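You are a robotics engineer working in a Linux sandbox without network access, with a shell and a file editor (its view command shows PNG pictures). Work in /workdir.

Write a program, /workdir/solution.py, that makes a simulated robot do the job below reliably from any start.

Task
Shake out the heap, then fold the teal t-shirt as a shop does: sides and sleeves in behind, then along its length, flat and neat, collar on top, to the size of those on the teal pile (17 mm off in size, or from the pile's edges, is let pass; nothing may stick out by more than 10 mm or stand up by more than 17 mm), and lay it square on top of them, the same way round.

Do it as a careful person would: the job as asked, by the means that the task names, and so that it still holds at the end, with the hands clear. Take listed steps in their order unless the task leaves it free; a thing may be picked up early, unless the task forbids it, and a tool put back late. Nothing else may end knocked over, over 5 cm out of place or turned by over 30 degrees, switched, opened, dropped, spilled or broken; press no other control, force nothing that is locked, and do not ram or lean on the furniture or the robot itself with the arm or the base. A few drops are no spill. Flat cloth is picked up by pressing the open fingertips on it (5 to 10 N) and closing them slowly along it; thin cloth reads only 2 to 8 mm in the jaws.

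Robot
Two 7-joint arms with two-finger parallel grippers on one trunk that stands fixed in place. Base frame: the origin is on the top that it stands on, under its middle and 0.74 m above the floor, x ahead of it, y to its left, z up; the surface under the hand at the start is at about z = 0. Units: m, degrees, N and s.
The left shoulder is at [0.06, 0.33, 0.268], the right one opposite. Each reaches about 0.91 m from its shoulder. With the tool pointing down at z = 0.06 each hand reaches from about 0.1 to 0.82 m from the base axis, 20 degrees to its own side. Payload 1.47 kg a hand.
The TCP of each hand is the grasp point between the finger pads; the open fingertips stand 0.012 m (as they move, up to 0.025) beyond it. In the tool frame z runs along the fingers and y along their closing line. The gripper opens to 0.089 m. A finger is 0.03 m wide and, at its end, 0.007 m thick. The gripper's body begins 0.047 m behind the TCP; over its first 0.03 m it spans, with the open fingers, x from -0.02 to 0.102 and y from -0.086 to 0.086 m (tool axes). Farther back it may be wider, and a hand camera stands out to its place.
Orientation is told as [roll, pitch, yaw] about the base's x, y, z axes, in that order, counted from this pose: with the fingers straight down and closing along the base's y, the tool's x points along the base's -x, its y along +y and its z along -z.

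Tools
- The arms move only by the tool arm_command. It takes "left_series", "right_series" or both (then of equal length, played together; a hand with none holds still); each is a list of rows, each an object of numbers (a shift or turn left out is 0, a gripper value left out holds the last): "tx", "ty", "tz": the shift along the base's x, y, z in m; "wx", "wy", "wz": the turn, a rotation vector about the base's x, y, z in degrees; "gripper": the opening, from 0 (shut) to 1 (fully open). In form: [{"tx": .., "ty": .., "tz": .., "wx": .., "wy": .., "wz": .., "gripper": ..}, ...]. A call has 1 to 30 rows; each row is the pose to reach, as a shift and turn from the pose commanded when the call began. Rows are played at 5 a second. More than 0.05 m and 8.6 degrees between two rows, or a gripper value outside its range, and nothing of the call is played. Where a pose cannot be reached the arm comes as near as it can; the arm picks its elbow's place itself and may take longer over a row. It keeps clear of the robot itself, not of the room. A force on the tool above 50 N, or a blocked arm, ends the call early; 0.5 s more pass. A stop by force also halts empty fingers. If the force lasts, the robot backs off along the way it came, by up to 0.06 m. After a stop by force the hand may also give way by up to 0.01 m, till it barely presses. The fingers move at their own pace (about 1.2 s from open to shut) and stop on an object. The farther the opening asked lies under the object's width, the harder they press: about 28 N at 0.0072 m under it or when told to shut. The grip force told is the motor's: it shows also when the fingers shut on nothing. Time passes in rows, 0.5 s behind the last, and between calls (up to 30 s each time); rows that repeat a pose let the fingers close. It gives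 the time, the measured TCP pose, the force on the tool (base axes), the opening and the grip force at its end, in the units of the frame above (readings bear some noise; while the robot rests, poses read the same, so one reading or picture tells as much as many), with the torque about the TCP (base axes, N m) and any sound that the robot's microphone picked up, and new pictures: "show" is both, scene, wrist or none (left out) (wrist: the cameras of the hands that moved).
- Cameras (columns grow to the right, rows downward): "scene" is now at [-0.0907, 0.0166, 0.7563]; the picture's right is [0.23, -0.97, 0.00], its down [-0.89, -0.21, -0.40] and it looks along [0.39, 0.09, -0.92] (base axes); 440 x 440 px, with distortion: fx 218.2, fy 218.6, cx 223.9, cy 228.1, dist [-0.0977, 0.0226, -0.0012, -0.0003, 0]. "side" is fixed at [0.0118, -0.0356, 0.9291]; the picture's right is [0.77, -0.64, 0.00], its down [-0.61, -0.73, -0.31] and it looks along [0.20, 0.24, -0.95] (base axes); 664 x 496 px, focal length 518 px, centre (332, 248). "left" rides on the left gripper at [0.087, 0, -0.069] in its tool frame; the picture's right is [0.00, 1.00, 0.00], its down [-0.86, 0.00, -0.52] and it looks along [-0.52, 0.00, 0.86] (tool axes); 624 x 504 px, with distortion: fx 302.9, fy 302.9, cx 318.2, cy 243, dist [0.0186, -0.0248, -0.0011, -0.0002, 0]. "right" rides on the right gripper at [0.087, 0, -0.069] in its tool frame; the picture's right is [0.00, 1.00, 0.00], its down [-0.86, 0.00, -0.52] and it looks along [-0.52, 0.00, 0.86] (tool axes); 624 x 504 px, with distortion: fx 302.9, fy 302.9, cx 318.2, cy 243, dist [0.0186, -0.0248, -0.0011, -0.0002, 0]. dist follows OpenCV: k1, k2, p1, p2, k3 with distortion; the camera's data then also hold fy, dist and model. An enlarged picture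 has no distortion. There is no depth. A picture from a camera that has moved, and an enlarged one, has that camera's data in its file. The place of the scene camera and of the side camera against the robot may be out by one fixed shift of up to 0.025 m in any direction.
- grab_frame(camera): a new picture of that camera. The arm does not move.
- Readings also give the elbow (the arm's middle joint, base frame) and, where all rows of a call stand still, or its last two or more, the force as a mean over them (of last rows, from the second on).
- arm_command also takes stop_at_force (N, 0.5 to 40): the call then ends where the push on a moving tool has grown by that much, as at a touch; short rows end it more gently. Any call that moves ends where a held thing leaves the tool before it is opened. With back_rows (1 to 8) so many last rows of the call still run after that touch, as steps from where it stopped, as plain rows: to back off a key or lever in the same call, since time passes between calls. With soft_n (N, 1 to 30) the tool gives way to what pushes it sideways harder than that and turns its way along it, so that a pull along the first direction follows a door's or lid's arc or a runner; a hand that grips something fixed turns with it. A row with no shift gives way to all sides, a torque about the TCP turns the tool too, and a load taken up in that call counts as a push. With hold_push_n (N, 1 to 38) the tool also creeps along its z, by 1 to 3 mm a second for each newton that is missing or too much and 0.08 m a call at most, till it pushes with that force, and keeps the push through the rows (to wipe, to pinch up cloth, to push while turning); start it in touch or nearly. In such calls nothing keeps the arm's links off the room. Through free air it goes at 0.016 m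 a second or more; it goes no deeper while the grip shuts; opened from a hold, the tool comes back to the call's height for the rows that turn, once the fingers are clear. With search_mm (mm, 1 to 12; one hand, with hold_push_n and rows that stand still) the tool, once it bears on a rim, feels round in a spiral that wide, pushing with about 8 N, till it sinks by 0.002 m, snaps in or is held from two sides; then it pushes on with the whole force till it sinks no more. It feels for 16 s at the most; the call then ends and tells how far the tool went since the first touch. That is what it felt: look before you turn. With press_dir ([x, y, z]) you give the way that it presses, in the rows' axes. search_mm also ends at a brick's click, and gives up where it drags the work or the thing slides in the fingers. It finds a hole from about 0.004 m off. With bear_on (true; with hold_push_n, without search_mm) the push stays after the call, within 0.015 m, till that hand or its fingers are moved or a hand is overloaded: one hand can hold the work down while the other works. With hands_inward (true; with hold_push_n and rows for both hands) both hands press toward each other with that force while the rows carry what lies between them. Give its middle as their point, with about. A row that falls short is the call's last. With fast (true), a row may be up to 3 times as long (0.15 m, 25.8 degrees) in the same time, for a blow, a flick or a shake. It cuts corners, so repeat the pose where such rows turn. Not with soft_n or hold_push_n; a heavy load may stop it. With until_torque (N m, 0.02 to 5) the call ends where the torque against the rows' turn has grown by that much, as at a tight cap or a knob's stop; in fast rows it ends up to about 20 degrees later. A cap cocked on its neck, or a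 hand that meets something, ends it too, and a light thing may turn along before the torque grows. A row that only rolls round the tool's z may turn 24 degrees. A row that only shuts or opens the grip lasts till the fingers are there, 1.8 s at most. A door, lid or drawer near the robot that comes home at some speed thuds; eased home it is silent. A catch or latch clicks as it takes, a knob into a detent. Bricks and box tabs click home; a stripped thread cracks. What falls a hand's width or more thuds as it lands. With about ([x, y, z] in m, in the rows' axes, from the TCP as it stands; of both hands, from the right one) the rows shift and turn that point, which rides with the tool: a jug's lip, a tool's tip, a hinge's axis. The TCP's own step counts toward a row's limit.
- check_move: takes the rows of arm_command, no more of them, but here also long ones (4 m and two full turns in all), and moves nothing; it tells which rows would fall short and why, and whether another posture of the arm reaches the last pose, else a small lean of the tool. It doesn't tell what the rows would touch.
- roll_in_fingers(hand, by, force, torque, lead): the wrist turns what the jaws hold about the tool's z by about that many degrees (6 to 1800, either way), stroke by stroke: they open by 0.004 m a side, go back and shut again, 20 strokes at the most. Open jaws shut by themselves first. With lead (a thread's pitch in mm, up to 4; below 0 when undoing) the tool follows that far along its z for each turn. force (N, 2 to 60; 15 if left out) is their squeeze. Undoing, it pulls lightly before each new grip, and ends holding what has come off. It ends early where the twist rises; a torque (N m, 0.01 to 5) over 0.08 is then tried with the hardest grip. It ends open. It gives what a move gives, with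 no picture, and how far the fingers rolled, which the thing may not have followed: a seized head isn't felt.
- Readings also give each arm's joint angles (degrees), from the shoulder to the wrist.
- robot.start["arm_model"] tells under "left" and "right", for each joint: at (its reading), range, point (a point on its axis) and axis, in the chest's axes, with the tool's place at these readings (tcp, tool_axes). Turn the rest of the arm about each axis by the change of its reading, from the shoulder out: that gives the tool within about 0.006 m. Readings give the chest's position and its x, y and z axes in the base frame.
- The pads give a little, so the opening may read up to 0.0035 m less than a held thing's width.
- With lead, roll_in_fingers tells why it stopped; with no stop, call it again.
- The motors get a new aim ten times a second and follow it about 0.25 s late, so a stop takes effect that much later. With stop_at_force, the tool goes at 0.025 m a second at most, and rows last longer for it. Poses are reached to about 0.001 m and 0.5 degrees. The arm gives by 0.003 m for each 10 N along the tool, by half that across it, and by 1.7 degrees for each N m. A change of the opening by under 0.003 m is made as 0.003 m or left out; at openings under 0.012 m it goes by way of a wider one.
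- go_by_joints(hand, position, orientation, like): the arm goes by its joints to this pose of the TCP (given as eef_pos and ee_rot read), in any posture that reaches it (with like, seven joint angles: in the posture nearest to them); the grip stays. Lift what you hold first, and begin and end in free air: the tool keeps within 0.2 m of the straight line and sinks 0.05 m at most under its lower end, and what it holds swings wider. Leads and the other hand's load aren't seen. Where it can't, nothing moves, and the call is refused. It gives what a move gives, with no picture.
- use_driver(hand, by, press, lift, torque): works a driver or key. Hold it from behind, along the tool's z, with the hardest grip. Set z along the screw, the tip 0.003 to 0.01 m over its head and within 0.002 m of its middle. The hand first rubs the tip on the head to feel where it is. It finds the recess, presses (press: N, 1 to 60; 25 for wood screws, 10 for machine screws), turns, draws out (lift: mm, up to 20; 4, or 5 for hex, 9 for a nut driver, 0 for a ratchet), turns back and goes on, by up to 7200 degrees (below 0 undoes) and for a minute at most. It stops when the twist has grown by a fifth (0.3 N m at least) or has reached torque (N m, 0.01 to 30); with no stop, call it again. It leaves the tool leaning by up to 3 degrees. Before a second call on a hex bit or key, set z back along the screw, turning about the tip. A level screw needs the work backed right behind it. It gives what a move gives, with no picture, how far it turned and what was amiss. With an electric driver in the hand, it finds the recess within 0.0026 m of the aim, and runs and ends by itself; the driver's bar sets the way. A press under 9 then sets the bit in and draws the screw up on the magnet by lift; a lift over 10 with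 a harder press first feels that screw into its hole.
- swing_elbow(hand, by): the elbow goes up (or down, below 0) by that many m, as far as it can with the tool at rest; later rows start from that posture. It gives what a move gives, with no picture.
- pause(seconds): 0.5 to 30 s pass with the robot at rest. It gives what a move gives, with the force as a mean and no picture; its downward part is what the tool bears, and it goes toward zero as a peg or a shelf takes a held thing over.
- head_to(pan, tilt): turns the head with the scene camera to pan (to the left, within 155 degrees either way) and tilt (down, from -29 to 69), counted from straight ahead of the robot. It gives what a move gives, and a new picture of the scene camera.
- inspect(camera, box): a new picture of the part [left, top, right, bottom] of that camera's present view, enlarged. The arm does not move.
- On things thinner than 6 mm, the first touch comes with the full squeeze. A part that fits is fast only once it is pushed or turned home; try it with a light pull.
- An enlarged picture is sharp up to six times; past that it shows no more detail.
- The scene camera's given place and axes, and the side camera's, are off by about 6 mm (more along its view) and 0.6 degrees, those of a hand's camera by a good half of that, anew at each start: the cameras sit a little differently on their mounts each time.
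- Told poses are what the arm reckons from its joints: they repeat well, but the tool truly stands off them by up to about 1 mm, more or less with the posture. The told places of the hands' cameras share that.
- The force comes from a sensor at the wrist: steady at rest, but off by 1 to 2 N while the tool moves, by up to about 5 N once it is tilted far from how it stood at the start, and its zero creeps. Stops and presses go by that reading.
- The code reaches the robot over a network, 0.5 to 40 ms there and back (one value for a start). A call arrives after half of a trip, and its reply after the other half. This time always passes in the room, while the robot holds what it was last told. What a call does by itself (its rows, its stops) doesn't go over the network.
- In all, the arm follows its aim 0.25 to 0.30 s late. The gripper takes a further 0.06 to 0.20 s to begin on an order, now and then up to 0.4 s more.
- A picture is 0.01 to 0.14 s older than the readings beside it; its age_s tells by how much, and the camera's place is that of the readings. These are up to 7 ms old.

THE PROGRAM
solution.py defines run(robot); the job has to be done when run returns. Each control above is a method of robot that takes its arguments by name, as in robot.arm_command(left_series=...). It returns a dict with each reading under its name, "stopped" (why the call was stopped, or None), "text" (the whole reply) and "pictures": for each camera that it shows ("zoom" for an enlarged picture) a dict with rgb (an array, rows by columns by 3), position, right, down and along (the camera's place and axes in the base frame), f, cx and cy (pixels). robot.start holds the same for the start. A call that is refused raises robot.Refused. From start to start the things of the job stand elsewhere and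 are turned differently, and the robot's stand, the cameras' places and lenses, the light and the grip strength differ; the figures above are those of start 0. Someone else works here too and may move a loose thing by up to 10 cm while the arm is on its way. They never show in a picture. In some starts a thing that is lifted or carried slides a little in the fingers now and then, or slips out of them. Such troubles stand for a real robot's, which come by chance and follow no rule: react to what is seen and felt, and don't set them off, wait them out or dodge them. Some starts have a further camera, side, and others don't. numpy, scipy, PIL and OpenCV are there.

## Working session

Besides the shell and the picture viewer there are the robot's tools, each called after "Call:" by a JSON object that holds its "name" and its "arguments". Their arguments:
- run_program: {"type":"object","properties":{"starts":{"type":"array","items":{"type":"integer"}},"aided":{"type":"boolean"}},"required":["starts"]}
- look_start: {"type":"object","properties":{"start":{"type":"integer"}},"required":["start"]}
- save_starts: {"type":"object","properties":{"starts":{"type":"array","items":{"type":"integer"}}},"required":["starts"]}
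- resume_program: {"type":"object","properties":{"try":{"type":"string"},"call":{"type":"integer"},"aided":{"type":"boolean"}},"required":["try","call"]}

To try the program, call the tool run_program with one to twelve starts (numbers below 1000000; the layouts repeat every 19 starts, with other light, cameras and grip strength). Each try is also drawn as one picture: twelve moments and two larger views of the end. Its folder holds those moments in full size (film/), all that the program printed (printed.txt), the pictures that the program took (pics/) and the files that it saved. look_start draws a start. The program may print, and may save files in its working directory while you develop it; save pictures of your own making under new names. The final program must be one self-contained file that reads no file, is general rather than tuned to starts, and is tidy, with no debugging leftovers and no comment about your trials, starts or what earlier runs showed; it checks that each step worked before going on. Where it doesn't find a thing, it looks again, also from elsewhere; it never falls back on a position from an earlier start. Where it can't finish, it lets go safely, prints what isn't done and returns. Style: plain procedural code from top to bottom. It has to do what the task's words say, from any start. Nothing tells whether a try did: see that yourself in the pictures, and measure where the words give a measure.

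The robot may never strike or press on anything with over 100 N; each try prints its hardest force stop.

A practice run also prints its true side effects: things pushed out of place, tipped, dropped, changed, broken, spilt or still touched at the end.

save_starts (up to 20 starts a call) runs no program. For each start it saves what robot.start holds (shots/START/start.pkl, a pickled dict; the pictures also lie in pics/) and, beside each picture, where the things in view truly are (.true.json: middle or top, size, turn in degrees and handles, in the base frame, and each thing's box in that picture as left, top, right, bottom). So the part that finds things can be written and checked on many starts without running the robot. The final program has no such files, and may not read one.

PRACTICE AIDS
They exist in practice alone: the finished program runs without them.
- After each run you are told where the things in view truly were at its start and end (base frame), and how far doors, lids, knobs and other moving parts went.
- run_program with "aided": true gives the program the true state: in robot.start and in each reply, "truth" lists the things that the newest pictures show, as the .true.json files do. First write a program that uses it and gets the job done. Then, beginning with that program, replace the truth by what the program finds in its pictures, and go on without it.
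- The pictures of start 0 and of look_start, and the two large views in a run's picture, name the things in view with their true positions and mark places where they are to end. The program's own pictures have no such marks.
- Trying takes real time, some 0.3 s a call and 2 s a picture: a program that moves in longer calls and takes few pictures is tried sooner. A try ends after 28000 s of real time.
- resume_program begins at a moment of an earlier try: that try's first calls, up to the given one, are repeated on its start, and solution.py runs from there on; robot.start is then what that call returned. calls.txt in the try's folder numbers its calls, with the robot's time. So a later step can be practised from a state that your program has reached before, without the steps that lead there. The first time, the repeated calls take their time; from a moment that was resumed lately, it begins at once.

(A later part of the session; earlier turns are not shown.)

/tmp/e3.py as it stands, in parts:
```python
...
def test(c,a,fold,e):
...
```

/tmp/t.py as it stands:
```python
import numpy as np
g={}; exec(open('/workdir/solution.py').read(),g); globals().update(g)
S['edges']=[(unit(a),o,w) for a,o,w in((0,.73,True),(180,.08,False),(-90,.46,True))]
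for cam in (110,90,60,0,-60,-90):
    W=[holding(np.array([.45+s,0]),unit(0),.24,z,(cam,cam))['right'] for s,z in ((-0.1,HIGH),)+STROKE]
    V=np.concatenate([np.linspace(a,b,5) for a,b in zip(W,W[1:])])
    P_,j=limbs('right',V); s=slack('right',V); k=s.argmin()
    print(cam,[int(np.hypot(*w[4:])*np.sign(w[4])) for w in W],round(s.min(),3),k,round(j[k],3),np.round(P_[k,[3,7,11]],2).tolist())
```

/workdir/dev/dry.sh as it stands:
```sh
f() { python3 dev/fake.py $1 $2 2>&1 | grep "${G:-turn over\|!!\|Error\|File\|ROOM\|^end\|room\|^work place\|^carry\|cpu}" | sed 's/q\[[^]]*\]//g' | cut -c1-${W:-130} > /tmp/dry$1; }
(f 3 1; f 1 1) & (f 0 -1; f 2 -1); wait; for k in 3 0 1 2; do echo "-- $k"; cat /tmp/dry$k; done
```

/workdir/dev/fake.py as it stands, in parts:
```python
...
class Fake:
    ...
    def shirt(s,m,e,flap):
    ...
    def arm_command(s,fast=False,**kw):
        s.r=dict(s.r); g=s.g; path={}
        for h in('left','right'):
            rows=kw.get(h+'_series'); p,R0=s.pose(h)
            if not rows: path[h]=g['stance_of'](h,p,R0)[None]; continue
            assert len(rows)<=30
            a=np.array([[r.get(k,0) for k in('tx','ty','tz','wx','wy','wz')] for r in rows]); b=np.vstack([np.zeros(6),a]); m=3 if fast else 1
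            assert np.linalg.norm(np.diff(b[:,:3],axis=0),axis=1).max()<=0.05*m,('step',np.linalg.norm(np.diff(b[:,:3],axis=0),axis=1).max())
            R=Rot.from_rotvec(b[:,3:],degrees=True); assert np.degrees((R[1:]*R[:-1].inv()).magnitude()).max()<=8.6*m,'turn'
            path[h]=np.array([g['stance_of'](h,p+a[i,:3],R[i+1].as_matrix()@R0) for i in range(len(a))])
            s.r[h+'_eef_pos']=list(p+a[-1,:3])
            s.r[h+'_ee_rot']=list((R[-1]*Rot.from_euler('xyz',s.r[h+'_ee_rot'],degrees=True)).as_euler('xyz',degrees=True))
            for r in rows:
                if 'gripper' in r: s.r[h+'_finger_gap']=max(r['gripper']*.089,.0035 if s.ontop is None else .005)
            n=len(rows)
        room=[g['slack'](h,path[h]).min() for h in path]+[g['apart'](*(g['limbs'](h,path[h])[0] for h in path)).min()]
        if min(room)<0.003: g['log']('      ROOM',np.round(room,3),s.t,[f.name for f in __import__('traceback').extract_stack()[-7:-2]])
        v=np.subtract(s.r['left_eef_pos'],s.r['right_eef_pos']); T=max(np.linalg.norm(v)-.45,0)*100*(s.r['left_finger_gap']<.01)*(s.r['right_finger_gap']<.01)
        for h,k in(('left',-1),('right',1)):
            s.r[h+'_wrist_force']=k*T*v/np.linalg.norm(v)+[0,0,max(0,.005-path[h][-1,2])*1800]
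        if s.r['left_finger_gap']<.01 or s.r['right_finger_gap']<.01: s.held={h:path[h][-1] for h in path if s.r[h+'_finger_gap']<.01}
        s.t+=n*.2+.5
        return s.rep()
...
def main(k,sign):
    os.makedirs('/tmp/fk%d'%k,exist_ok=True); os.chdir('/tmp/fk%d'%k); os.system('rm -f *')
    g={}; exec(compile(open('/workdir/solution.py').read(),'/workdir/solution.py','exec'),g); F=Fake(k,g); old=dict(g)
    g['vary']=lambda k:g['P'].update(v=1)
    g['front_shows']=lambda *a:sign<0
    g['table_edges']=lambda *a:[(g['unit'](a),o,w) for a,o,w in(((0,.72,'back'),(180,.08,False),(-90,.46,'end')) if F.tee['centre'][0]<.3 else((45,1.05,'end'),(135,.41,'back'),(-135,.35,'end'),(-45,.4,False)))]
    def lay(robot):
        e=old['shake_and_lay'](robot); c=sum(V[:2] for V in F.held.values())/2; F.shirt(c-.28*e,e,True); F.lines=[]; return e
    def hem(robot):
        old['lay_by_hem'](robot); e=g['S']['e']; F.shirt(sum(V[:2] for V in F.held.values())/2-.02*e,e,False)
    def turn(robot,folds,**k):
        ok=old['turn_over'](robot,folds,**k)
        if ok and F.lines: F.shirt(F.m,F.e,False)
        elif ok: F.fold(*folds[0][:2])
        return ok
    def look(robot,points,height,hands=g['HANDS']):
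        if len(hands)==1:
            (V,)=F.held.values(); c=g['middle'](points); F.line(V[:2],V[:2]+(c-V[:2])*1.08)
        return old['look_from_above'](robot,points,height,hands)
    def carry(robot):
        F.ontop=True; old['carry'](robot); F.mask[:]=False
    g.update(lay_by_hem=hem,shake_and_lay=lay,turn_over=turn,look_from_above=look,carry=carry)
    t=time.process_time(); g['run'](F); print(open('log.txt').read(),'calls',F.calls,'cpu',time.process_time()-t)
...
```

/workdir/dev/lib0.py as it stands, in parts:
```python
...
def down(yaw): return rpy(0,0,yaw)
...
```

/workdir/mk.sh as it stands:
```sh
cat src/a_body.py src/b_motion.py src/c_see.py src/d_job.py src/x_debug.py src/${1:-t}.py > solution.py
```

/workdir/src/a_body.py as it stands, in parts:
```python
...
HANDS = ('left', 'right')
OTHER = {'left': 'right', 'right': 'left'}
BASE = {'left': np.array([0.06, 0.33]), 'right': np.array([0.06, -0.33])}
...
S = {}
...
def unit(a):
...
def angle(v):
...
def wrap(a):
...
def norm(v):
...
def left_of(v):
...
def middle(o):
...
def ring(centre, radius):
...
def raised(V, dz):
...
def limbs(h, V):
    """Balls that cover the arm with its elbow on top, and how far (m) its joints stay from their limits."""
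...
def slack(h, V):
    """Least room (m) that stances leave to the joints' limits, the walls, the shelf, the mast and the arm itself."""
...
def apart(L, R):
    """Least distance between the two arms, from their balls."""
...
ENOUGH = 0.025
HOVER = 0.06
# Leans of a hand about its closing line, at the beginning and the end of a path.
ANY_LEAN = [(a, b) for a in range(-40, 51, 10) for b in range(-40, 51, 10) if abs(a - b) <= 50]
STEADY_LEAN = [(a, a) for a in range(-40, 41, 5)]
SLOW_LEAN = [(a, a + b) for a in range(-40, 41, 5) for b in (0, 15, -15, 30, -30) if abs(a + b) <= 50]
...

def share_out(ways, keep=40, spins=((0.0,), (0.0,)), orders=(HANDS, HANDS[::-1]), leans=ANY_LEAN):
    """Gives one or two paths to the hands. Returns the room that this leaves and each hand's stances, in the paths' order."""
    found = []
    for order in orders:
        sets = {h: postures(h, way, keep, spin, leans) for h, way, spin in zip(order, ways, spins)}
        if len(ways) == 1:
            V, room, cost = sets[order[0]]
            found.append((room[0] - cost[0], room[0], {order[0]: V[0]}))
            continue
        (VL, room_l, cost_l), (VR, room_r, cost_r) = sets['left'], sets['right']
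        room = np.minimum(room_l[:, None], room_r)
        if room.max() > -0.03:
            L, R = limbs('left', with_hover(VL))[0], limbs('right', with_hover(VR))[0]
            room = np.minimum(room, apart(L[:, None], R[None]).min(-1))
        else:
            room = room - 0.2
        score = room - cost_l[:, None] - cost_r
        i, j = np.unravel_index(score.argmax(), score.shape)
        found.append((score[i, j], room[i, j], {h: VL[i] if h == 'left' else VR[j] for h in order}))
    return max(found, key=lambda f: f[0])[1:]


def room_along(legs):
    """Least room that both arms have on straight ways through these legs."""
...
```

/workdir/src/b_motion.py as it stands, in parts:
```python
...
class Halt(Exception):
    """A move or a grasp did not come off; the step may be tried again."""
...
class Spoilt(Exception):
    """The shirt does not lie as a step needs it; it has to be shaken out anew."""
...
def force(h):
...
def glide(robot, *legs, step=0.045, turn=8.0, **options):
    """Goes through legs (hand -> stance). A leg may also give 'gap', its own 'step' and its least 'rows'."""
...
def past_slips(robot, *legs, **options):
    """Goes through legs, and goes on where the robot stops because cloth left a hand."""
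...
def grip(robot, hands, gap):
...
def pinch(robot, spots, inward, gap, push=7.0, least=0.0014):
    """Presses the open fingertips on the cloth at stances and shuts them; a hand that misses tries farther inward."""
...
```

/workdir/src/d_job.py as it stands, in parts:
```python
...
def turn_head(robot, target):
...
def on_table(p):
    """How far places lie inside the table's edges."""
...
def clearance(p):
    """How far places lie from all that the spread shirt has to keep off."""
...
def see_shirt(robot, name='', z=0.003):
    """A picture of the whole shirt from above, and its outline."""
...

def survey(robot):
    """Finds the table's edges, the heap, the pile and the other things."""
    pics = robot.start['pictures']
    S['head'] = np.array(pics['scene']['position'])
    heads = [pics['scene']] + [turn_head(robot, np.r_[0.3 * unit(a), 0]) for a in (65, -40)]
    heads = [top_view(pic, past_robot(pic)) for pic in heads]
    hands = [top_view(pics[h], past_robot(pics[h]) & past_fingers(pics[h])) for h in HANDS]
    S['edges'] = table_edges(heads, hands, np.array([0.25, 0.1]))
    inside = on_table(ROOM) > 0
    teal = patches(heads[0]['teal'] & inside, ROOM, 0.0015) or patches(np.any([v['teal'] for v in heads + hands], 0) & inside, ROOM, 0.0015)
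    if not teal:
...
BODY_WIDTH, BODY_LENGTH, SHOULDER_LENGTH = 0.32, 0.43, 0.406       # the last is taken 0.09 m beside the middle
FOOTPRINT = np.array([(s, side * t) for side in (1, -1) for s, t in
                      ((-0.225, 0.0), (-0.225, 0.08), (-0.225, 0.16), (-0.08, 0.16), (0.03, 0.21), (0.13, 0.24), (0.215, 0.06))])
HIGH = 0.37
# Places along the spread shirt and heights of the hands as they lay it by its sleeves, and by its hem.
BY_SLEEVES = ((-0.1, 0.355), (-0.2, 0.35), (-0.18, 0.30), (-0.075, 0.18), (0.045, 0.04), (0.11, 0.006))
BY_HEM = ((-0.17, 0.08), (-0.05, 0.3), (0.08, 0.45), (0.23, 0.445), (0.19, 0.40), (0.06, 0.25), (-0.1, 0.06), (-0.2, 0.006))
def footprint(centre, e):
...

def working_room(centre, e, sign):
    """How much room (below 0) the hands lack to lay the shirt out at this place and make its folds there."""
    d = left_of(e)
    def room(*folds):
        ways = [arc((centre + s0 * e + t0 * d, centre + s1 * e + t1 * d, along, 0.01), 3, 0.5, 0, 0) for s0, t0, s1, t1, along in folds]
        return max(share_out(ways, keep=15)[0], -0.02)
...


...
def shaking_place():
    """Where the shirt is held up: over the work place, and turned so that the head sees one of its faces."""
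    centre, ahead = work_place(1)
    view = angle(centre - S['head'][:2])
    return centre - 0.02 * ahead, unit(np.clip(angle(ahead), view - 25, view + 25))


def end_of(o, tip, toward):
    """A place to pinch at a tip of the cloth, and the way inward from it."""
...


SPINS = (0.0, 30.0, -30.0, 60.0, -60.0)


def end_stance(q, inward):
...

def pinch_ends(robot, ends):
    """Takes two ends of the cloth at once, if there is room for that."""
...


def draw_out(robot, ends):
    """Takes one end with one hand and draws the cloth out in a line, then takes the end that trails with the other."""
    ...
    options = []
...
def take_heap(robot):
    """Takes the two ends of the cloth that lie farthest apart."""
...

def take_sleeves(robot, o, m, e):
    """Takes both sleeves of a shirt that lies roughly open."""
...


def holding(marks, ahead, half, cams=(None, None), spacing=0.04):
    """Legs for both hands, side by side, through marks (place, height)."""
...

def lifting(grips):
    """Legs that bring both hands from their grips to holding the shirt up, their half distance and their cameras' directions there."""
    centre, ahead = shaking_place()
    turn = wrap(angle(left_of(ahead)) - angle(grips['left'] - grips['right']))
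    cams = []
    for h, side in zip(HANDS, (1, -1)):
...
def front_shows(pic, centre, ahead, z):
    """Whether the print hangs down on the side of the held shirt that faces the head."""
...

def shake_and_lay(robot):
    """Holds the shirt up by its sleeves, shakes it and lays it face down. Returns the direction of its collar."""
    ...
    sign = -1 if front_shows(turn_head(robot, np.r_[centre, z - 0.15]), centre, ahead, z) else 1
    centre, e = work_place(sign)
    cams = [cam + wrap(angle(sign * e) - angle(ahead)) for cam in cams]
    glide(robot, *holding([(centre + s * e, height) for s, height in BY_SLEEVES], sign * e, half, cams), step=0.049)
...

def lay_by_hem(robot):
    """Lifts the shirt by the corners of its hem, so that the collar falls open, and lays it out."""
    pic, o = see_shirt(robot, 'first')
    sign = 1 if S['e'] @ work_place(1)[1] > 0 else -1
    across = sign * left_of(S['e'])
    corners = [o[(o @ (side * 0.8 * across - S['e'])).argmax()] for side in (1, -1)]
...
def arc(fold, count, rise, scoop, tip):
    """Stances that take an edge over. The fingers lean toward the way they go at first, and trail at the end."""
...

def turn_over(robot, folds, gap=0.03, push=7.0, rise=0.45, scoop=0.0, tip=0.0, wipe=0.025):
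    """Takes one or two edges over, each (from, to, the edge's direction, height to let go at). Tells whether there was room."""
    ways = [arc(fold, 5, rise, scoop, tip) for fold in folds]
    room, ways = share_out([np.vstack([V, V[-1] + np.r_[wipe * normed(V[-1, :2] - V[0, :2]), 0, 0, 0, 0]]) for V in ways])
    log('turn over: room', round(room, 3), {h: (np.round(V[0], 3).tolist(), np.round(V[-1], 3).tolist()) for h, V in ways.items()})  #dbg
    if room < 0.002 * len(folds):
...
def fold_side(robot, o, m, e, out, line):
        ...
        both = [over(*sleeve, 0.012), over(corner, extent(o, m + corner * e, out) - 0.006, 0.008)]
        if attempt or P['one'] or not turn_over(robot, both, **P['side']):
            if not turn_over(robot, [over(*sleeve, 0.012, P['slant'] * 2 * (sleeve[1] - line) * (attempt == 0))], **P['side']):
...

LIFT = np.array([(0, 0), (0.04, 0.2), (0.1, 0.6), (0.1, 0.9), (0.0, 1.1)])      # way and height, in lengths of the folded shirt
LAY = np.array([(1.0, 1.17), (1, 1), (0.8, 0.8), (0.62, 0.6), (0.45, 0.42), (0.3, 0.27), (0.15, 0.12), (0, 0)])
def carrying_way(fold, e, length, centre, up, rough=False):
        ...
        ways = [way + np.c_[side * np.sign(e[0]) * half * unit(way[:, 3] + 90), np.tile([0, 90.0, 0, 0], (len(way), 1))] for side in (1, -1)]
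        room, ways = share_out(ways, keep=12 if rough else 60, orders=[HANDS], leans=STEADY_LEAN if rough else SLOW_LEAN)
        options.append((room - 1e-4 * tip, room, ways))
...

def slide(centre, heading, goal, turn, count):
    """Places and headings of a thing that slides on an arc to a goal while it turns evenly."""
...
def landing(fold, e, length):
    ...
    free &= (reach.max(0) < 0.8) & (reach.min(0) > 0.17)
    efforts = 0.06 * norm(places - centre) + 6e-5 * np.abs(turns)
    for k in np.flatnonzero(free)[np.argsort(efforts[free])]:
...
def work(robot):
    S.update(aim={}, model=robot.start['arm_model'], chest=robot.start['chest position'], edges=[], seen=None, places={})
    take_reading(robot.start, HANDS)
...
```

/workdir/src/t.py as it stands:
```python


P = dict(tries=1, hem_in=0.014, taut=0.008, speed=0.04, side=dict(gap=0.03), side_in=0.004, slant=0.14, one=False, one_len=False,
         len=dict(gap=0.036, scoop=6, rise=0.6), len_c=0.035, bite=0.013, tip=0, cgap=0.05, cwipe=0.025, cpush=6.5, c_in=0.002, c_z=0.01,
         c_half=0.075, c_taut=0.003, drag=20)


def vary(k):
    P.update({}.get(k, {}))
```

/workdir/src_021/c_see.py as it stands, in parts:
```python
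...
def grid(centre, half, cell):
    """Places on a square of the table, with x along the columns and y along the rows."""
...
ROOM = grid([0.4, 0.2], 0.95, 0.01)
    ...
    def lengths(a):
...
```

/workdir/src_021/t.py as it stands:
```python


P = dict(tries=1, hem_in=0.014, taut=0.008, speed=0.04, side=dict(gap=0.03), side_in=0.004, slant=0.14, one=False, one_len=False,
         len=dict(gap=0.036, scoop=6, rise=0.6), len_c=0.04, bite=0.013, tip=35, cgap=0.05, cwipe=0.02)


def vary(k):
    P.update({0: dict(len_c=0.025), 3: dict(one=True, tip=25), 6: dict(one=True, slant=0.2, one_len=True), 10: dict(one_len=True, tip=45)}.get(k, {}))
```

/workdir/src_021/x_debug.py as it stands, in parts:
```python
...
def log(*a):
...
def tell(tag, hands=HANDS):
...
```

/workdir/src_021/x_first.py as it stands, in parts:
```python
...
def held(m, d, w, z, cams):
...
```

```bash
cd /workdir; python3 - <<'E'
s=open('src/d_job.py').read()
s=s.replace("keep=12 if rough else 60","keep=12 if rough else 30")
old=s[s.index("FOOTPRINT = np.array"):s.index("HIGH = 0.37")]
s=s.replace(old,'''FOOTPRINT = np.array([(s, side * t) for side in (1, -1) for s, t in ((-0.22, 0.0), (-0.22, 0.08), (-0.22, 0.16), (-0.15, 0.16), (-0.08, 0.16), (0.0, 0.165),
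                                                                     (0.07, 0.2), (0.125, 0.2), (0.17, 0.13), (0.215, 0.05), (0.1, 0.06), (-0.08, 0.06))])
''')
old=s[s.index("def working_room"):s.index("def end_of")]
new='''def working_room(centre, e):
    """How much room (below 0) the hands lack to lay the shirt out at this place and make its folds there."""
    d = left_of(e)
    def room(folds, spins):
        ways = [arc((centre + s0 * e + t0 * d, centre + s1 * e + t1 * d, along, 0.01), 3, 0.5, 0, 0) for s0, t0, s1, t1, along in folds]
        return max(share_out(ways, 12, spins)[0], -0.03)
    needed = [room([(-0.215, t, 0.185, t, d) for t in (0.068, -0.068)], NO_SPINS) + 0.004]
    needed += [room([(0.1, side * 0.2, 0.1, -side * 0.01, e), (-0.2, side * 0.155, -0.2, side * 0.04, e)], CORNER_SPINS) for side in (1, -1)]
    for half, stroke in ((0.235, BY_SLEEVES[1::2]), (0.145, BY_HEM[3::2])):
        needed += [min(slack(h, V), norm(V[:2] - BASE[h]) - 0.14) for s, z in stroke for h, V in holding([(centre + s * e, z)], S['sign'] * e, half)[0].items()]
    log('   place', np.round(centre, 2), round(angle(e)), np.round(needed, 3)) if P.get('v') else 0  #dbg
    return min(min(needed) - 0.016, 0)


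def work_place():
    """Middle and direction for the spread shirt. It is turned over on its way to the pile, so its collar points against the pile's."""
    S['sign'] = -1 if S['pile']['up'][0] > 0 else 1
    C = ROOM[(on_table(ROOM) > 0.15) & (ROOM[..., 0] > 0.25)]
    options = []
    for a in np.arange(-40.0, 41.0, 10.0):
        e, across = S['sign'] * unit(a), unit(a + 90)
        reach = np.array([norm(C + s * e + side * 0.07 * across - BASE[h]) for s in (-0.21, 0.2) for h, side in zip(HANDS, (1, -1))])
        sides = np.max([np.min([np.maximum(norm(C + 0.1 * e + 0.2 * side * across - BASE[h]), norm(C - 0.2 * e + 0.15 * side * across - BASE[OTHER[h]]))
                                for h in HANDS], 0) for side in (1, -1)], 0)
        clear = clearance(footprint(C[:, None], e)).min(1)
        score = (np.minimum(clear, 0.015) + 0.2 * np.minimum(reach.min(0) - 0.28, 0) - 0.15 * np.maximum(np.maximum(reach.max(0), sides), 0.74)
                 - 2e-4 * abs(a) - 3e-4 * max(abs(wrap(angle(-e) - angle(S['pile']['up']))) - 35, 0))
        for _ in range(4):
            k = np.argmax(score + 0.01 * clear - 0.02 * reach.max(0))
            options.append((score[k], C[k], e))
            score[norm(C - C[k]) < 0.016] = -1
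    best = None
    for bound, centre, e in sorted(options, key=lambda option: -option[0])[:14]:
        if best is None or bound > best[0] + 0.002:
            score = bound + working_room(centre, e)
            best = (score, centre, e) if best is None or score > best[0] else best
    log('work place', np.round(best[1], 3), round(angle(best[2])), round(best[0], 3))  #dbg
    return best[1:]


def shaking_place():
    """Where the shirt is held up: over the work place, and turned so that the head sees one of its faces."""
    centre, e = S['place']
    view = angle(centre - S['head'][:2])
    return centre, unit(np.clip(angle(S['sign'] * e), view - 25, view + 25))


'''
s=s.replace(old,new)
old=s[s.index("def pinch_ends"):s.index("def draw_out")]
new='''def reach_ends(ends, orders=(HANDS, HANDS[::-1])):
    """The room and the stances for taking two ends of the cloth at once and lifting them."""
    options = []
    for order in orders:
        room, ways = share_out([end_stance(*end) for end in ends], spins=(SPINS, SPINS), orders=[order])
        grips = {h: V[0] for h, V in ways.items()}
        options.append((min(room, room_along(lifting(grips)[0]) + 0.012) if room > 0 else room, grips))
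    return max(options, key=lambda option: option[0])


def pinch_ends(robot, ends, orders=(HANDS, HANDS[::-1]), least=0.012):
    """Takes two ends of the cloth at once, if there is room for that."""
    room, grips = reach_ends(ends, orders)
    log('both ends: room', round(room, 3), {h: np.round(V, 2).tolist() for h, V in grips.items()})  #dbg
    if room > least:
        pinch(robot, grips, {h: inward for h, (_, inward) in zip(grips, ends)}, 0.03, push=6.0)
    return room > least


'''
s=s.replace(old,new)
s=s.replace("    centre, ahead = work_place(1)\n    options = []\n    for (h, side)","    centre, ahead = shaking_place()\n    options = []\n    for (h, side)")
old=s[s.index("def take_sleeves"):s.index("def holding")]
s=s.replace(old,'')
old=s[s.index("def shake_and_lay"):s.index("def lay_by_hem")]
new='''def hold_up(robot):
    """Lifts the shirt by the two ends held, stretches it and shakes it. Returns the hands' half distance and their cameras' directions."""
    centre, ahead = shaking_place()
    legs, half, cams = lifting(S['aim'])
    glide(robot, *legs)
    slackened = force('right') - force('left')
    pull = 0.0
    while half < 0.29 and pull < 1.6:
        half += 0.02 if pull < 0.5 else 0.01
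        glide(robot, *holding([(centre, HIGH)], ahead, half, cams))
        pull = (force('right') - force('left') - slackened)[:2] @ left_of(ahead) / 2
    log('stretch', round(half, 3), round(pull, 1))  #dbg
    if pull < 1.0:
        raise Halt('the shirt is not held by both hands')
    half -= 0.006
    top = holding([(centre, HIGH)], ahead, half, cams)[0]
    low = {h: V + np.r_[0.02 * ahead, -0.07, 0, 0, 0] for h, V in top.items()}
    glide(robot, low, top, low, top, step=0.14, turn=24, fast=True)
    return half, cams


def setting_down(line, u, order, half):
    """Legs that turn the held shirt till its ends lie on a line, the first hand's farther along u, and set them down."""
    centre, ahead = shaking_place()
    side = 1 if order == HANDS else -1
    turn = wrap(angle(side * u) - angle(left_of(ahead)))
    legs = [dict(S['aim'])]
    for k, z, apart_by in ((0.25, 0.33, 0.18), (0.6, 0.25, 0.18), (0.9, 0.16, half), (1.0, 0.05, half), (1.0, 0.01, half)):
        cams = [S['aim'][h][3] + k * (wrap(angle(line + (1 if h == order[0] else -1) * half * u - BASE[h])) - S['aim'][h][3]) for h in HANDS]
        legs += holding([(centre + k * (line - centre), z)], unit(angle(ahead) + k * turn), apart_by, cams)
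    return legs


def change_hands(robot):
    """Sets the sleeves down, one beyond the other, and takes each with the other hand. This turns the shirt round."""
    centre, _ = shaking_place()
    options = []
    for shift, swing, half in itertools.product(grid([0, 0], 0.06, 0.06).reshape(-1, 2), (0, -12, 12), (0.2, 0.17)):
        line = centre + shift
        u = unit(angle(line - [0.06, 0.0]) + swing)
        clear = clearance(line + np.outer([-half, 0, half], u)).min()
        reach = max(norm(line + half * u - base) for base in BASE.values())
        options.append((min(clear - 0.04, 0) - 0.2 * max(reach, 0.72) - 0.05 * abs(line[1]) + 0.2 * half - 2e-4 * abs(swing), line, u, half))
    best = None
    for bound, line, u, half in sorted(options, key=lambda option: -option[0])[:10]:
        for order in (HANDS, HANDS[::-1]):
            if best is None or bound + 0.016 > best[0]:
                legs = setting_down(line, u, order, half)
                room = room_along(legs)
                if best is None or bound + room > best[0]:
                    room = min(room, reach_ends([(line + half * u, -u), (line - half * u, u)], [order[::-1]])[0], 0.016)
                    best = (bound + room, legs, u, order, room) if best is None or bound + room > best[0] else best
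    _, legs, u, order, room = best
    log('change hands: room', round(room, 3), order, {h: np.round(V, 2).tolist() for h, V in legs[-1].items()}, S['last']['time'])  #dbg
    glide(robot, *legs[1:])
    tips = [S['aim'][h][:2] for h in order]
    past_slips(robot, dict(S['aim'], gap=0.025, rows=3), {h: raised(V, 0.06) for h, V in S['aim'].items()})
    S['shirt'], S['seen'] = np.vstack([ring(p, r) for p, r in zip(tips + [np.mean(tips, 0)], (0.04, 0.04, 0.17))]), None
    _, o = see_shirt(robot, 'turned')
    ends = [end_of(o, o[np.argmax(o @ (side * u) - norm(o - tip))], middle(o)) for tip, side in zip(tips, (1, -1))]
    if not pinch_ends(robot, ends, [order[::-1]], 0.0):
        raise Spoilt('the sleeves are out of reach')


def spread(robot):
    """Holds the shirt up by its sleeves, shakes it and lays it face down."""
    take_heap(robot)
    for attempt in range(3):
        half, cams = hold_up(robot)
        centre, ahead = shaking_place()
        if front_shows(turn_head(robot, np.r_[centre, HIGH - 0.15]), centre, ahead, HIGH) == (S['sign'] < 0) or attempt == 2:
            break
        change_hands(robot)
    centre, e = S['place']
    cams = [cam + wrap(angle(S['sign'] * e) - angle(ahead)) for cam in cams]
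    glide(robot, *holding([(centre + s * e, height) for s, height in BY_SLEEVES], S['sign'] * e, half, cams), step=0.049)
    tell('laid')  #dbg
    grip(robot, HANDS, 0.03)
    S['shirt'], S['seen'], S['e'] = footprint(centre + 0.04 * e, e) + np.outer(FOOTPRINT[:, 1] * (FOOTPRINT[:, 0] > 0) * 0.2, left_of(e)), None, e


'''
s=s.replace(old,new)
s=s.replace("    sign = 1 if S['e'] @ work_place(1)[1] > 0 else -1\n","    sign = S['sign']\n").replace("    centre, e = work_place(sign)\n    half = norm","    centre, e = S['place']\n    half = norm")
s=s.replace("seen=None, places={})","seen=None)").replace("    survey(robot)\n    steps","    survey(robot)\n    S['place'] = work_place()\n    steps")
s=s.replace("tip=0.0, wipe=0.025):","tip=0.0, wipe=0.025, spins=NO_SPINS):").replace("0, 0, 0, 0]]) for V in ways])\n    log('turn over","0, 0, 0, 0]]) for V in ways], spins=spins)\n    log('turn over")
s=s.replace("not turn_over(robot, both, **P['side'])","not turn_over(robot, both, spins=CORNER_SPINS, **P['side'])")
s=s.replace("SPINS = (0.0, 30.0, -30.0, 60.0, -60.0)","SPINS = (0.0, 30.0, -30.0, 60.0, -60.0)\nCORNER_SPINS = (0.0,), (0.0, 30.0, -30.0, 60.0, -60.0, 90.0)")
open('src/d_job.py','w').write(s)
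s=open('src/a_body.py').read()
s=s.replace("spins=((0.0,), (0.0,)), orders","spins=NO_SPINS, orders").replace("HOVER = 0.06\n","HOVER = 0.06\nNO_SPINS = (0.0,), (0.0,)\n")
open('src/a_body.py','w').write(s)

s=open('dev/fake.py').read()
old=s[s.index("    g['front_shows']="):s.index("    g['table_edges']")]
s=s.replace(old,"    faces=[sign<0,sign>0,sign>0]\n    g['front_shows']=lambda *a:faces.pop(0)\n")
old=s[s.index("    def lay(robot)"):s.index("    def hem(robot)")]
s=s.replace(old,'''    def lay(robot):
        old['spread'](robot); e=g['S']['e']; c=sum(V[:2] for V in F.held.values())/2; F.shirt(c-.28*e,e,True); F.lines=[]
    def see(robot,name='',**k):
        if name=='turned': F.line(*[V[:2] for V in F.held.values()],0.01)
        return old['see_shirt'](robot,name,**k)
    def drag(robot,goal,turn,top):
        old['drag_pile'](robot,goal,turn,top); F.pile=dict(centre=goal,yaw=g['angle'](g['S']['pile']['up'])-90)
''').replace("shake_and_lay=lay,","spread=lay,see_shirt=see,drag_pile=drag,").replace("max(0,.005-path[h][-1,2])*1800","max(0,(.032 if s.ontop and s.r[h+'_finger_gap']>.08 else .005)-path[h][-1,2])*1800")
open('dev/fake.py','w').write(s)
E
sh mk.sh; (python3 dev/fake.py 3 1 > /tmp/o3 2>&1 &  python3 dev/fake.py 2 -1 > /tmp/o2 2>&1; wait); grep -v "press\|^pinched\|^over\|^side\|relief\|^pile\|   z " /tmp/o3 /tmp/o2 -h | sed 's/q\[[^]]*\]//g' | cut -c1-230
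```

```text
shirt [array([0.16, 0.05]), array([0.02, 0.53])] [np.False_, np.False_] 0 
   place [0.37 0.  ] -180 [0.009 0.025 0.025 0.028 0.028 0.126 0.057 0.025 0.025 0.062 0.027 0.158
 0.029 0.048 0.048]
   place [0.39 0.  ] -180 [0.015 0.025 0.025 0.026 0.026 0.126 0.062 0.033 0.033 0.07  0.029 0.158
 0.029 0.028 0.028]
work place [0.39 0.  ] -180 -0.097
== lay 11.7
both ends: room -0.027 {'left': [0.07, -0.01, 0.0, 37.62, -31.68, -24.42], 'right': [0.25, 0.13, 0.0, 36.71, -16.03, -11.95]}
draw left [0.473 0.296] 0.025 1
stretch 0.235 2.0
change hands: room 0.016 ('left', 'right') {'left': [0.59, 0.0, 0.01, -31.91, 0.0, -0.0], 'right': [0.19, 0.0, 0.01, 68.5, 0.0, 0.0]} 43.7
both ends: room 0.025 {'right': [0.59, 0.0, 0.0, -0.0, 0.0, 0.0], 'left': [0.19, 0.0, 0.0, 0.0, 0.0, 0.0]}
stretch 0.24 3.0
laid t 70.1 | l [0.277, 0.238, 0.032] F-0.0010163596231185738 gap 0.0035  | r [0.278, -0.237, 0.031] F0.0010163596231185738 gap 0.0035 
== hem 70.8
hem 0.318 [[0.559, 0.16], [0.561, -0.158]] area 0.117
hem room 0.025 {'left': [0.545, 0.14, 0.002, -89.64, 0.0, 0.0], 'right': [0.546, -0.138, 0.002, 90.36, 0.0, 0.0]}
laid t 87.2 | l [0.59, 0.147, 0.03] F0.0 gap 0.0035  | r [0.59, -0.147, 0.03] F0.0 gap 0.0035 
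== fold_sides 89.1
open -180 [0.611 0.   ] width 0.32 lengths [0.41 0.41] 0.43 sleeves [0.204 0.206] area 0.138
turn over: room 0.025 {'left': ([0.289, -0.197, 0.001, 0.0, 0.0, 0.0], [0.289, 0.04, 0.012, 0.0, 0.0, 0.0]), 'right': ([0.591, -0.154, 0.001, 0.0, 10.0, 0.0], [0.591, -0.004, 0.008, 0.0, 10.0, 0.0])}
turn over: room 0.025 {'right': ([0.288, 0.198, 0.001, 0.0, 0.0, 0.0], [0.288, -0.036, 0.012, 0.0, 0.0, 0.0]), 'left': ([0.59, 0.153, 0.001, 0.0, 10.0, 0.0], [0.59, 0.009, 0.008, 0.0, 10.0, 0.0])}
== fold_length 122.1
strip widths [0.18 0.18 0.18 0.18 0.18] length 0.428
turn over: room 0.015 {'right': ([0.605, -0.067, 0.001, -90.0, -6.0, -0.0], [0.224, -0.067, 0.016, -90.0, 0.0, 0.0]), 'left': ([0.605, 0.069, 0.001, 90.0, -6.0, -0.0], [0.224, 0.069, 0.016, 90.0, 0.0, 0.0])}
== carry 135.2
packet 0.24 0.176 fill 0.963 -180.0
landing [0.389 0.388] -20.0 147.4
drag left 0.025 [0.089, 0.508, 0.02, 86.112, -1.695, -24.942] [0.389, 0.388, 0.02, 66.113, -10.123, -22.859]
   F [ 0.          0.         21.02399978]
carry 0.025 {'left': ([0.421, 0.076, 0.001, 90.0, -0.0, -5.0], [0.321, 0.501, 0.046, 67.184, -1.939, -4.609]), 'right': ([0.421, -0.074, 0.001, 90.0, 0.0, 25.0], [0.26, 0.357, 0.046, 67.184, 9.694, 23.044])}
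down t 170.7 | l [0.319, 0.496, 0.071] F0.0 gap 0.005  | r [0.262, 0.36, 0.075] F0.0 gap 0.005 
== neaten 173.0
== put_back 198.4
drag left 0.025 [0.389, 0.387, 0.02, 67.184, -9.694, -23.044] [0.089, 0.508, 0.02, 86.113, -1.695, -24.942]
   F [ 0.          0.         20.44799978]
end t 216.1 | l [0.377, 0.513, 0.225] F0.0 gap 0.089  | r [0.425, -0.349, 0.225] F0.0 gap 0.089 
 calls 99 cpu 11.395364938
shirt [array([ 0.25, -0.11]), array([0.5, 0.3])] [np.True_, np.False_] 0 
   place [0.52 0.29] -10 [0.021 0.002 0.025 0.026 0.11  0.06  0.135 0.076 0.076 0.033 0.028 0.093
 0.025 0.037 0.076]
   place [0.5  0.27] -10 [0.029 0.017 0.025 0.026 0.116 0.055 0.132 0.076 0.076 0.032 0.027 0.081
 0.03  0.036 0.076]
work place [0.5  0.27] -10 -0.117
== lay 11.7
both ends: room 0.017 {'right': [0.38, 0.32, 0.0, 9.56, 19.72, 3.32], 'left': [0.59, 0.24, 0.0, -20.03, 0.0, 0.0]}
stretch 0.24 2.8
change hands: room 0.016 ('left', 'right') {'left': [0.63, 0.27, 0.01, -6.17, 0.0, -0.0], 'right': [0.25, 0.15, 0.01, 68.61, 0.0, 0.0]} 32.1
both ends: room 0.023 {'right': [0.63, 0.27, 0.0, 17.26, 47.75, 14.84], 'left': [0.25, 0.15, 0.0, 17.26, -9.55, -2.97]}
stretch 0.24 2.9
laid t 58.1 | l [0.649, 0.481, 0.03] F4.2700885562505677e-16 gap 0.0035  | r [0.568, 0.02, 0.031] F-4.2700885562505677e-16 gap 0.0035 
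== hem 58.8
hem 0.319 [[0.36, 0.456], [0.304, 0.142]] area 0.117
hem room 0.025 {'left': [0.371, 0.434, 0.002, 79.888, 0.0, 0.0], 'right': [0.322, 0.159, 0.002, 79.888, 0.0, 0.0]}
laid t 77.6 | l [0.329, 0.45, 0.03] F0.0 gap 0.0035  | r [0.277, 0.159, 0.031] F0.0 gap 0.0035 
== fold_sides 79.5
open -10 [0.284 0.308] width 0.321 lengths [0.408 0.408] 0.43 sleeves [0.204 0.204] area 0.1376
turn over: room 0.017 {'left': ([0.635, 0.446, 0.001, -10.0, 0.0, -0.0], [0.595, 0.215, 0.012, -10.0, 0.0, 0.0]), 'right': ([0.331, 0.457, 0.001, 80.0, 6.946, 39.392], [0.305, 0.309, 0.008, 80.0, 1.736, 9.848])}
turn over: room 0.025 {'left': ([0.564, 0.059, 0.001, -10.0, 0.0, 0.0], [0.604, 0.287, 0.012, -10.0, 0.0, 0.0]), 'right': ([0.278, 0.153, 0.001, -10.0, 0.0, 0.0], [0.303, 0.297, 0.008, -10.0, 0.0, 0.0])}
== fold_length 114.8
strip widths [0.182 0.181 0.181 0.181 0.181] length 0.43
turn over: room 0.025 {'left': ([0.3, 0.373, 0.001, 80.0, 0.699, -30.586], [0.675, 0.307, 0.016, 80.0, -5.209, -29.544]), 'right': ([0.276, 0.24, 0.001, 80.0, 7.645, 8.806], [0.651, 0.173, 0.016, 80.0, 5.209, 29.544])}
== carry 126.9
packet 0.242 0.182 fill 0.944 -10.0
landing [ 0.261 -0.116] 60.0 135.3
drag right 0.025 [0.221, -0.096, 0.02, 60.162, -2.488, -4.337] [0.261, -0.116, 0.02, 120.163, 2.512, -4.323]
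   F [ 0.          0.         21.02399978]
carry 0.023 {'left': ([0.482, 0.349, 0.001, -100.0, 0.0, 0.0], [0.313, 0.006, 0.046, -58.789, -25.658, -15.546]), 'right': ([0.456, 0.201, 0.001, -100.0, 6.946, 39.392], [0.394, -0.127, 0.046, -58.789, -46.386, 18.665])}
down t 162.6 | l [0.318, 0.009, 0.071] F0.0 gap 0.005  | r [0.403, -0.127, 0.074] F0.0 gap 0.005 
== neaten 164.9
== put_back 191.3
drag right 0.025 [0.261, -0.117, 0.02, 121.211, 2.591, -4.276] [0.221, -0.096, 0.02, 60.163, -2.488, -4.337]
   travel room 0.004 2
      ROOM [ 0.043 -0.     0.155] 191.30000000000004 ['put_back', 'drag', 'drag_pile', 'travel', 'glide']
   F [ 0.          0.         20.44799978]
end t 210.6 | l [0.377, 0.513, 0.225] F0.0 gap 0.089  | r [0.425, -0.349, 0.225] F0.0 gap 0.089 
 calls 94 cpu 13.936307831999999
```

```bash
cd /workdir; sed -i 's/efforts = 0.06 \* norm(places - centre) + 6e-5 \* np.abs(turns)/efforts = 0.06 * norm(places - centre) + 1.5e-4 * np.abs(turns)/' src/d_job.py
python3 - <<'E'
s=open('/workdir/src/t.py').read()
s=s.replace("P.update({}.get(k, {}))","P.update({11: dict(tip=20), 3: dict(cgap=0.04), 16: dict(drag=16)}.get(k, {}))")
open('/workdir/src/t.py','w').write(s)
E
sh mk.sh; (python3 dev/fake.py 16 1 > /tmp/o3 2>&1 &  python3 dev/fake.py 1 1 > /tmp/o2 2>&1; wait); grep "ROOM\|room\|Error\|File\|!!\|^end\|landing\|work place\|^carry" /tmp/o3 /tmp/o2 -h | sed 's/q\[[^]]*\]//g' | cut -c1-200
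```

```text
work place [0.39 0.  ] -180 -0.097
both ends: room -0.027 {'left': [0.07, -0.01, 0.0, 37.62, -31.68, -24.42], 'right': [0.25, 0.13, 0.0, 36.71, -16.03, -11.95]}
change hands: room 0.016 ('left', 'right') {'left': [0.59, 0.0, 0.01, -31.91, 0.0, -0.0], 'right': [0.19, 0.0, 0.01, 68.5, 0.0, 0.0]} 43.1
both ends: room 0.025 {'right': [0.59, 0.0, 0.0, -0.0, 0.0, 0.0], 'left': [0.19, 0.0, 0.0, 0.0, 0.0, 0.0]}
hem room 0.025 {'left': [0.545, 0.14, 0.002, -89.64, 0.0, 0.0], 'right': [0.546, -0.138, 0.002, 90.36, 0.0, 0.0]}
turn over: room 0.025 {'left': ([0.289, -0.197, 0.001, 0.0, 0.0, 0.0], [0.289, 0.039, 0.012, 0.0, 0.0, 0.0]), 'right': ([0.591, -0.154, 0.001, 0.0, 10.0, 0.0], [0.591, -0.004, 0.008, 0.0, 10.0, 0.0])}
turn over: room 0.025 {'right': ([0.288, 0.198, 0.001, 0.0, 0.0, 0.0], [0.288, -0.035, 0.012, 0.0, 0.0, 0.0]), 'left': ([0.59, 0.153, 0.001, 0.0, 10.0, 0.0], [0.59, 0.01, 0.008, 0.0, 10.0, 0.0])}
turn over: room 0.016 {'right': ([0.605, -0.066, 0.001, -90.0, -6.0, -0.0], [0.228, -0.066, 0.016, -90.0, 0.0, 0.0]), 'left': ([0.605, 0.07, 0.001, 90.0, -6.0, -0.0], [0.228, 0.07, 0.016, 90.0, 0.0, 0
landing [0.344 0.374] -40.0 146.4
carry 0.025 {'left': ([0.422, 0.077, 0.001, 90.0, -0.0, -15.0], [0.246, 0.464, 0.046, 83.068, -1.81, -14.89]), 'right': ([0.422, -0.073, 0.001, 90.0, 0.0, 35.0], [0.227, 0.309, 0.046, 83.068, 2.414, 1
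      ROOM [ 0.018  0.035 -0.001] 170.50000000000003 ['work', 'carry', 'carry', 'past_slips', 'glide']
end t 217.9 | l [0.377, 0.513, 0.225] F0.0 gap 0.089  | r [0.425, -0.349, 0.225] F0.0 gap 0.089 
work place [0.5  0.27] -10 -0.117
both ends: room 0.017 {'left': [0.38, 0.32, 0.0, -20.62, 0.0, 0.0], 'right': [0.58, 0.25, 0.0, 39.8, 23.05, 19.2]}
hem room 0.025 {'left': [0.371, 0.434, 0.002, 79.888, 0.0, 0.0], 'right': [0.322, 0.159, 0.002, 79.888, 0.0, 0.0]}
turn over: room 0.017 {'left': ([0.635, 0.446, 0.001, -10.0, 0.0, -0.0], [0.595, 0.215, 0.012, -10.0, 0.0, 0.0]), 'right': ([0.331, 0.457, 0.001, 80.0, 6.946, 39.392], [0.305, 0.309, 0.008, 80.0, 1.73
turn over: room 0.025 {'left': ([0.564, 0.059, 0.001, -10.0, 0.0, 0.0], [0.604, 0.287, 0.012, -10.0, 0.0, 0.0]), 'right': ([0.278, 0.153, 0.001, -10.0, 0.0, 0.0], [0.303, 0.297, 0.008, -10.0, 0.0, 0.0
turn over: room 0.025 {'left': ([0.3, 0.373, 0.001, 80.0, 0.699, -30.586], [0.674, 0.307, 0.016, 80.0, -5.209, -29.544]), 'right': ([0.276, 0.239, 0.001, 80.0, 7.645, 8.806], [0.651, 0.173, 0.016, 80.
landing [0.303 0.028] -10.0 112.2
carry 0.019 {'left': ([0.482, 0.349, 0.001, 80.0, -3.473, -19.696], [0.436, 0.033, 0.046, 56.234, -23.586, -8.289]), 'right': ([0.456, 0.201, 0.001, 80.0, 1.736, 9.848], [0.35, -0.097, 0.046, 56.234, 
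end t 187.7 | l [0.377, 0.513, 0.225] F0.0 gap 0.089  | r [0.425, -0.349, 0.225] F0.0 gap 0.089 
```

```bash
cd /workdir; python3 - <<'E'
s=open('src/d_job.py').read()
old=s[s.index("LIFT = np.array"):s.index("def slide(")]
new='''# Share of the way to the pile and height as the folded shirt is lifted; way along the pile and height as it is laid; both in its own lengths.
LIFT = np.array([(0, 0), (0, 0.2), (0.02, 0.6), (0.12, 0.95), (0.33, 1.22), (0.66, 1.3)])
LAY = np.array([(1.0, 1.15), (1, 1), (0.8, 0.8), (0.62, 0.6), (0.45, 0.42), (0.3, 0.27), (0.15, 0.12), (0, 0)])


def carrying_way(fold, e, length, centre, up, rough=False):
    """The room and both hands' stances for lifting the folded shirt by its fold and laying it, collar first, on a pile."""
    start = np.r_[fold + P['c_in'] * e, 0.001, angle(e), 0, 0]
    end = np.r_[centre - (length / 2 - P['bite']) * up, S['pile']['top'] + P['c_z'], angle(e) + wrap(angle(-up) - angle(e)), 0, 0]
    options = []
    for tip in (0, 15, 30) if up[0] < 0 else (0,):
        lay = end + np.c_[LAY[:, :1] * (length - 0.01) * up, LAY[:, 1] * (length - 0.015), np.zeros(len(LAY)),
                          np.maximum(tip, np.clip(1.15 - 1.3 * LAY[:, :1], 0, 1) * P['tip']) * up]
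        lift = start + LIFT[:, :1] * (lay[0] - start)
        lift[:, 2] = start[2] + LIFT[:, 1] * length
        way = np.vstack([lift, lay])[[0, 3, 6, 10, 13] if rough else slice(None)]
        half = P['c_half'] + P['c_taut'] * (way[:, 2:3] > 0.01)
        ways = [way + np.c_[side * S['sign'] * half * unit(way[:, 3] + 90), np.tile([0, 90.0, 0, 0], (len(way), 1))] for side in (1, -1)]
        room, ways = share_out(ways, keep=12 if rough else 30, orders=[HANDS], leans=STEADY_LEAN if rough else SLOW_LEAN)
        options.append((room - 1e-4 * tip, room, ways))
    return max(options, key=lambda option: option[0])[1:]


'''
s=s.replace(old,new)
open('src/d_job.py','w').write(s)
E
sh mk.sh; cat > /tmp/e4.py <<'E'
exec(open('/tmp/e3.py').read().split('for tip')[0])
def show(fold,e,c,a):
    r,W=carrying_way(np.array(fold),unit(e),.222,np.array(c),unit(float(a)))
    print(r,{h:(V[0,3:].round(),V[-1,3:].round()) for h,V in W.items()})
    for h in W: print(h,slack(h,W[h]))
    print('apart',apart(*(limbs(h,W[h])[0] for h in HANDS)))
S['sign']=-1
test((.104,.534),31,np.array([.40,.0]),unit(180.))
show((.40,.0),180.,(.344,.374),-7)
S['sign']=1
S['edges']=[(unit(a),o,w) for a,o,w in ((45,1.05,'end'),(135,.41,'back'),(-135,.35,'end'),(-45,.4,False))]
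for c,a in (((.264,-.012),154),((.222,-.096),149),((.273,-.025),145),((.258,-.039),120)):
    test(c,a,np.array([.49,.272]),unit(-10.))
    show((.49,.272),-10.,c,a)
E
python3 /tmp/e4.py
```

```text
(0.104, 0.534) 31 -> [0.344 0.374] -9.0 l 0.29 slip -44 room 0.022 {'left': ([90.0, -0.0, -10.0], np.float64(81.0)), 'right': ([90.0, 0.0, 25.0], np.float64(81.0))} drag 0.025 [121.  10. -17.] 0.4s
0.021899106817833323 {'left': (array([ 90.,  -0., -15.]), array([ 83.,  -2., -15.])), 'right': (array([90.,  0., 25.]), array([83.,  3., 25.]))}
left [0.03  0.046 0.065 0.067 0.08  0.104 0.102 0.127 0.132 0.136 0.135 0.099 0.066 0.038]
right [0.037 0.047 0.062 0.053 0.075 0.115 0.03  0.041 0.073 0.076 0.059 0.045 0.032 0.022]
apart [0.044 0.05  0.05  0.05  0.05  0.05  0.05  0.05  0.05  0.05  0.05  0.05  0.05  0.042]
(0.264, -0.012) 154 -> [ 0.264 -0.012] 154.0 l 0.00 slip -154 room 0.008 {'left': ([80.0, -4.0, -25.0], np.float64(64.0)), 'right': ([80.0, -1.0, -5.0], np.float64(64.0))} drag 0.025 [64.  0.  0.] 0.6s
0.008216549664799747 {'left': (array([ 80.,  -4., -25.]), array([ 64., -38.,  -9.])), 'right': (array([80., -1., -5.]), array([ 64., -36.,  -5.]))}
left [0.054 0.096 0.07  0.057 0.029 0.021 0.028 0.036 0.055 0.059 0.084 0.096 0.098 0.092]
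right [0.033 0.03  0.019 0.026 0.066 0.126 0.008 0.016 0.04  0.072 0.108 0.13  0.119 0.093]
apart [0.027 0.032 0.032 0.03  0.028 0.026 0.023 0.021 0.019 0.017 0.016 0.014 0.013 0.011]
(0.222, -0.096) 149 -> [0.302 0.004] 149.0 l 0.13 slip -97 room 0.023 {'left': ([80.0, -7.0, -39.0], np.float64(59.0)), 'right': ([80.0, -1.0, -5.0], np.float64(59.0))} drag 0.025 [59. -3. -4.] 4.5s
-0.01988687020860891 {'left': (array([ 80.,  -3., -15.]), array([ 59.,  -8., -13.])), 'right': (array([ 80.,  -3., -15.]), array([ 59., -15., -26.]))}
left [0.072 0.088 0.063 0.051 0.028 0.008 0.016 0.016 0.051 0.058 0.054 0.065 0.072 0.069]
right [-0.005 -0.01  -0.02  -0.003  0.054  0.11  -0.007 -0.003 -0.011 -0.005  0.013  0.04   0.076  0.092]
apart [ 0.005  0.009  0.008  0.006  0.005  0.004  0.004  0.003  0.002  0.002 -0.    -0.003 -0.006 -0.011]
(0.273, -0.025) 145 -> [ 0.273 -0.025] 145.0 l 0.00 slip -145 room 0.007 {'left': ([80.0, -3.0, -20.0], np.float64(55.0)), 'right': ([80.0, -1.0, -5.0], np.float64(55.0))} drag 0.025 [55.  0.  0.] 0.6s
0.006620577545724163 {'left': (array([ 80.,  -3., -20.]), array([ 55., -24.,  -8.])), 'right': (array([80., -1., -5.]), array([ 55., -24.,  -8.]))}
left [0.063 0.092 0.066 0.055 0.026 0.024 0.029 0.036 0.046 0.054 0.066 0.092 0.101 0.102]
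right [0.033 0.03  0.019 0.028 0.069 0.118 0.007 0.013 0.018 0.034 0.06  0.09  0.123 0.109]
apart [0.02  0.025 0.025 0.024 0.022 0.021 0.019 0.017 0.015 0.014 0.012 0.011 0.009 0.008]
(0.258, -0.039) 120 -> [ 0.258 -0.039] 120.0 l 0.00 slip -120 room 0.018 {'left': ([80.0, -5.0, -30.0], np.float64(30.0)), 'right': ([80.0, -1.0, -5.0], np.float64(30.0))} drag 0.025 [30.  0.  0.] 0.6s
0.018439755916595454 {'left': (array([ 80.,  -5., -30.]), array([ 30., -26., -15.])), 'right': (array([80., -1., -5.]), array([ 30., -17., -10.]))}
left [0.044 0.089 0.074 0.06  0.036 0.024 0.025 0.033 0.055 0.057 0.077 0.106 0.104 0.092]
right [0.033 0.03  0.019 0.026 0.063 0.118 0.055 0.058 0.041 0.033 0.032 0.04  0.056 0.075]
apart [0.034 0.039 0.039 0.039 0.038 0.036 0.035 0.033 0.031 0.028 0.026 0.023 0.021 0.018]
```

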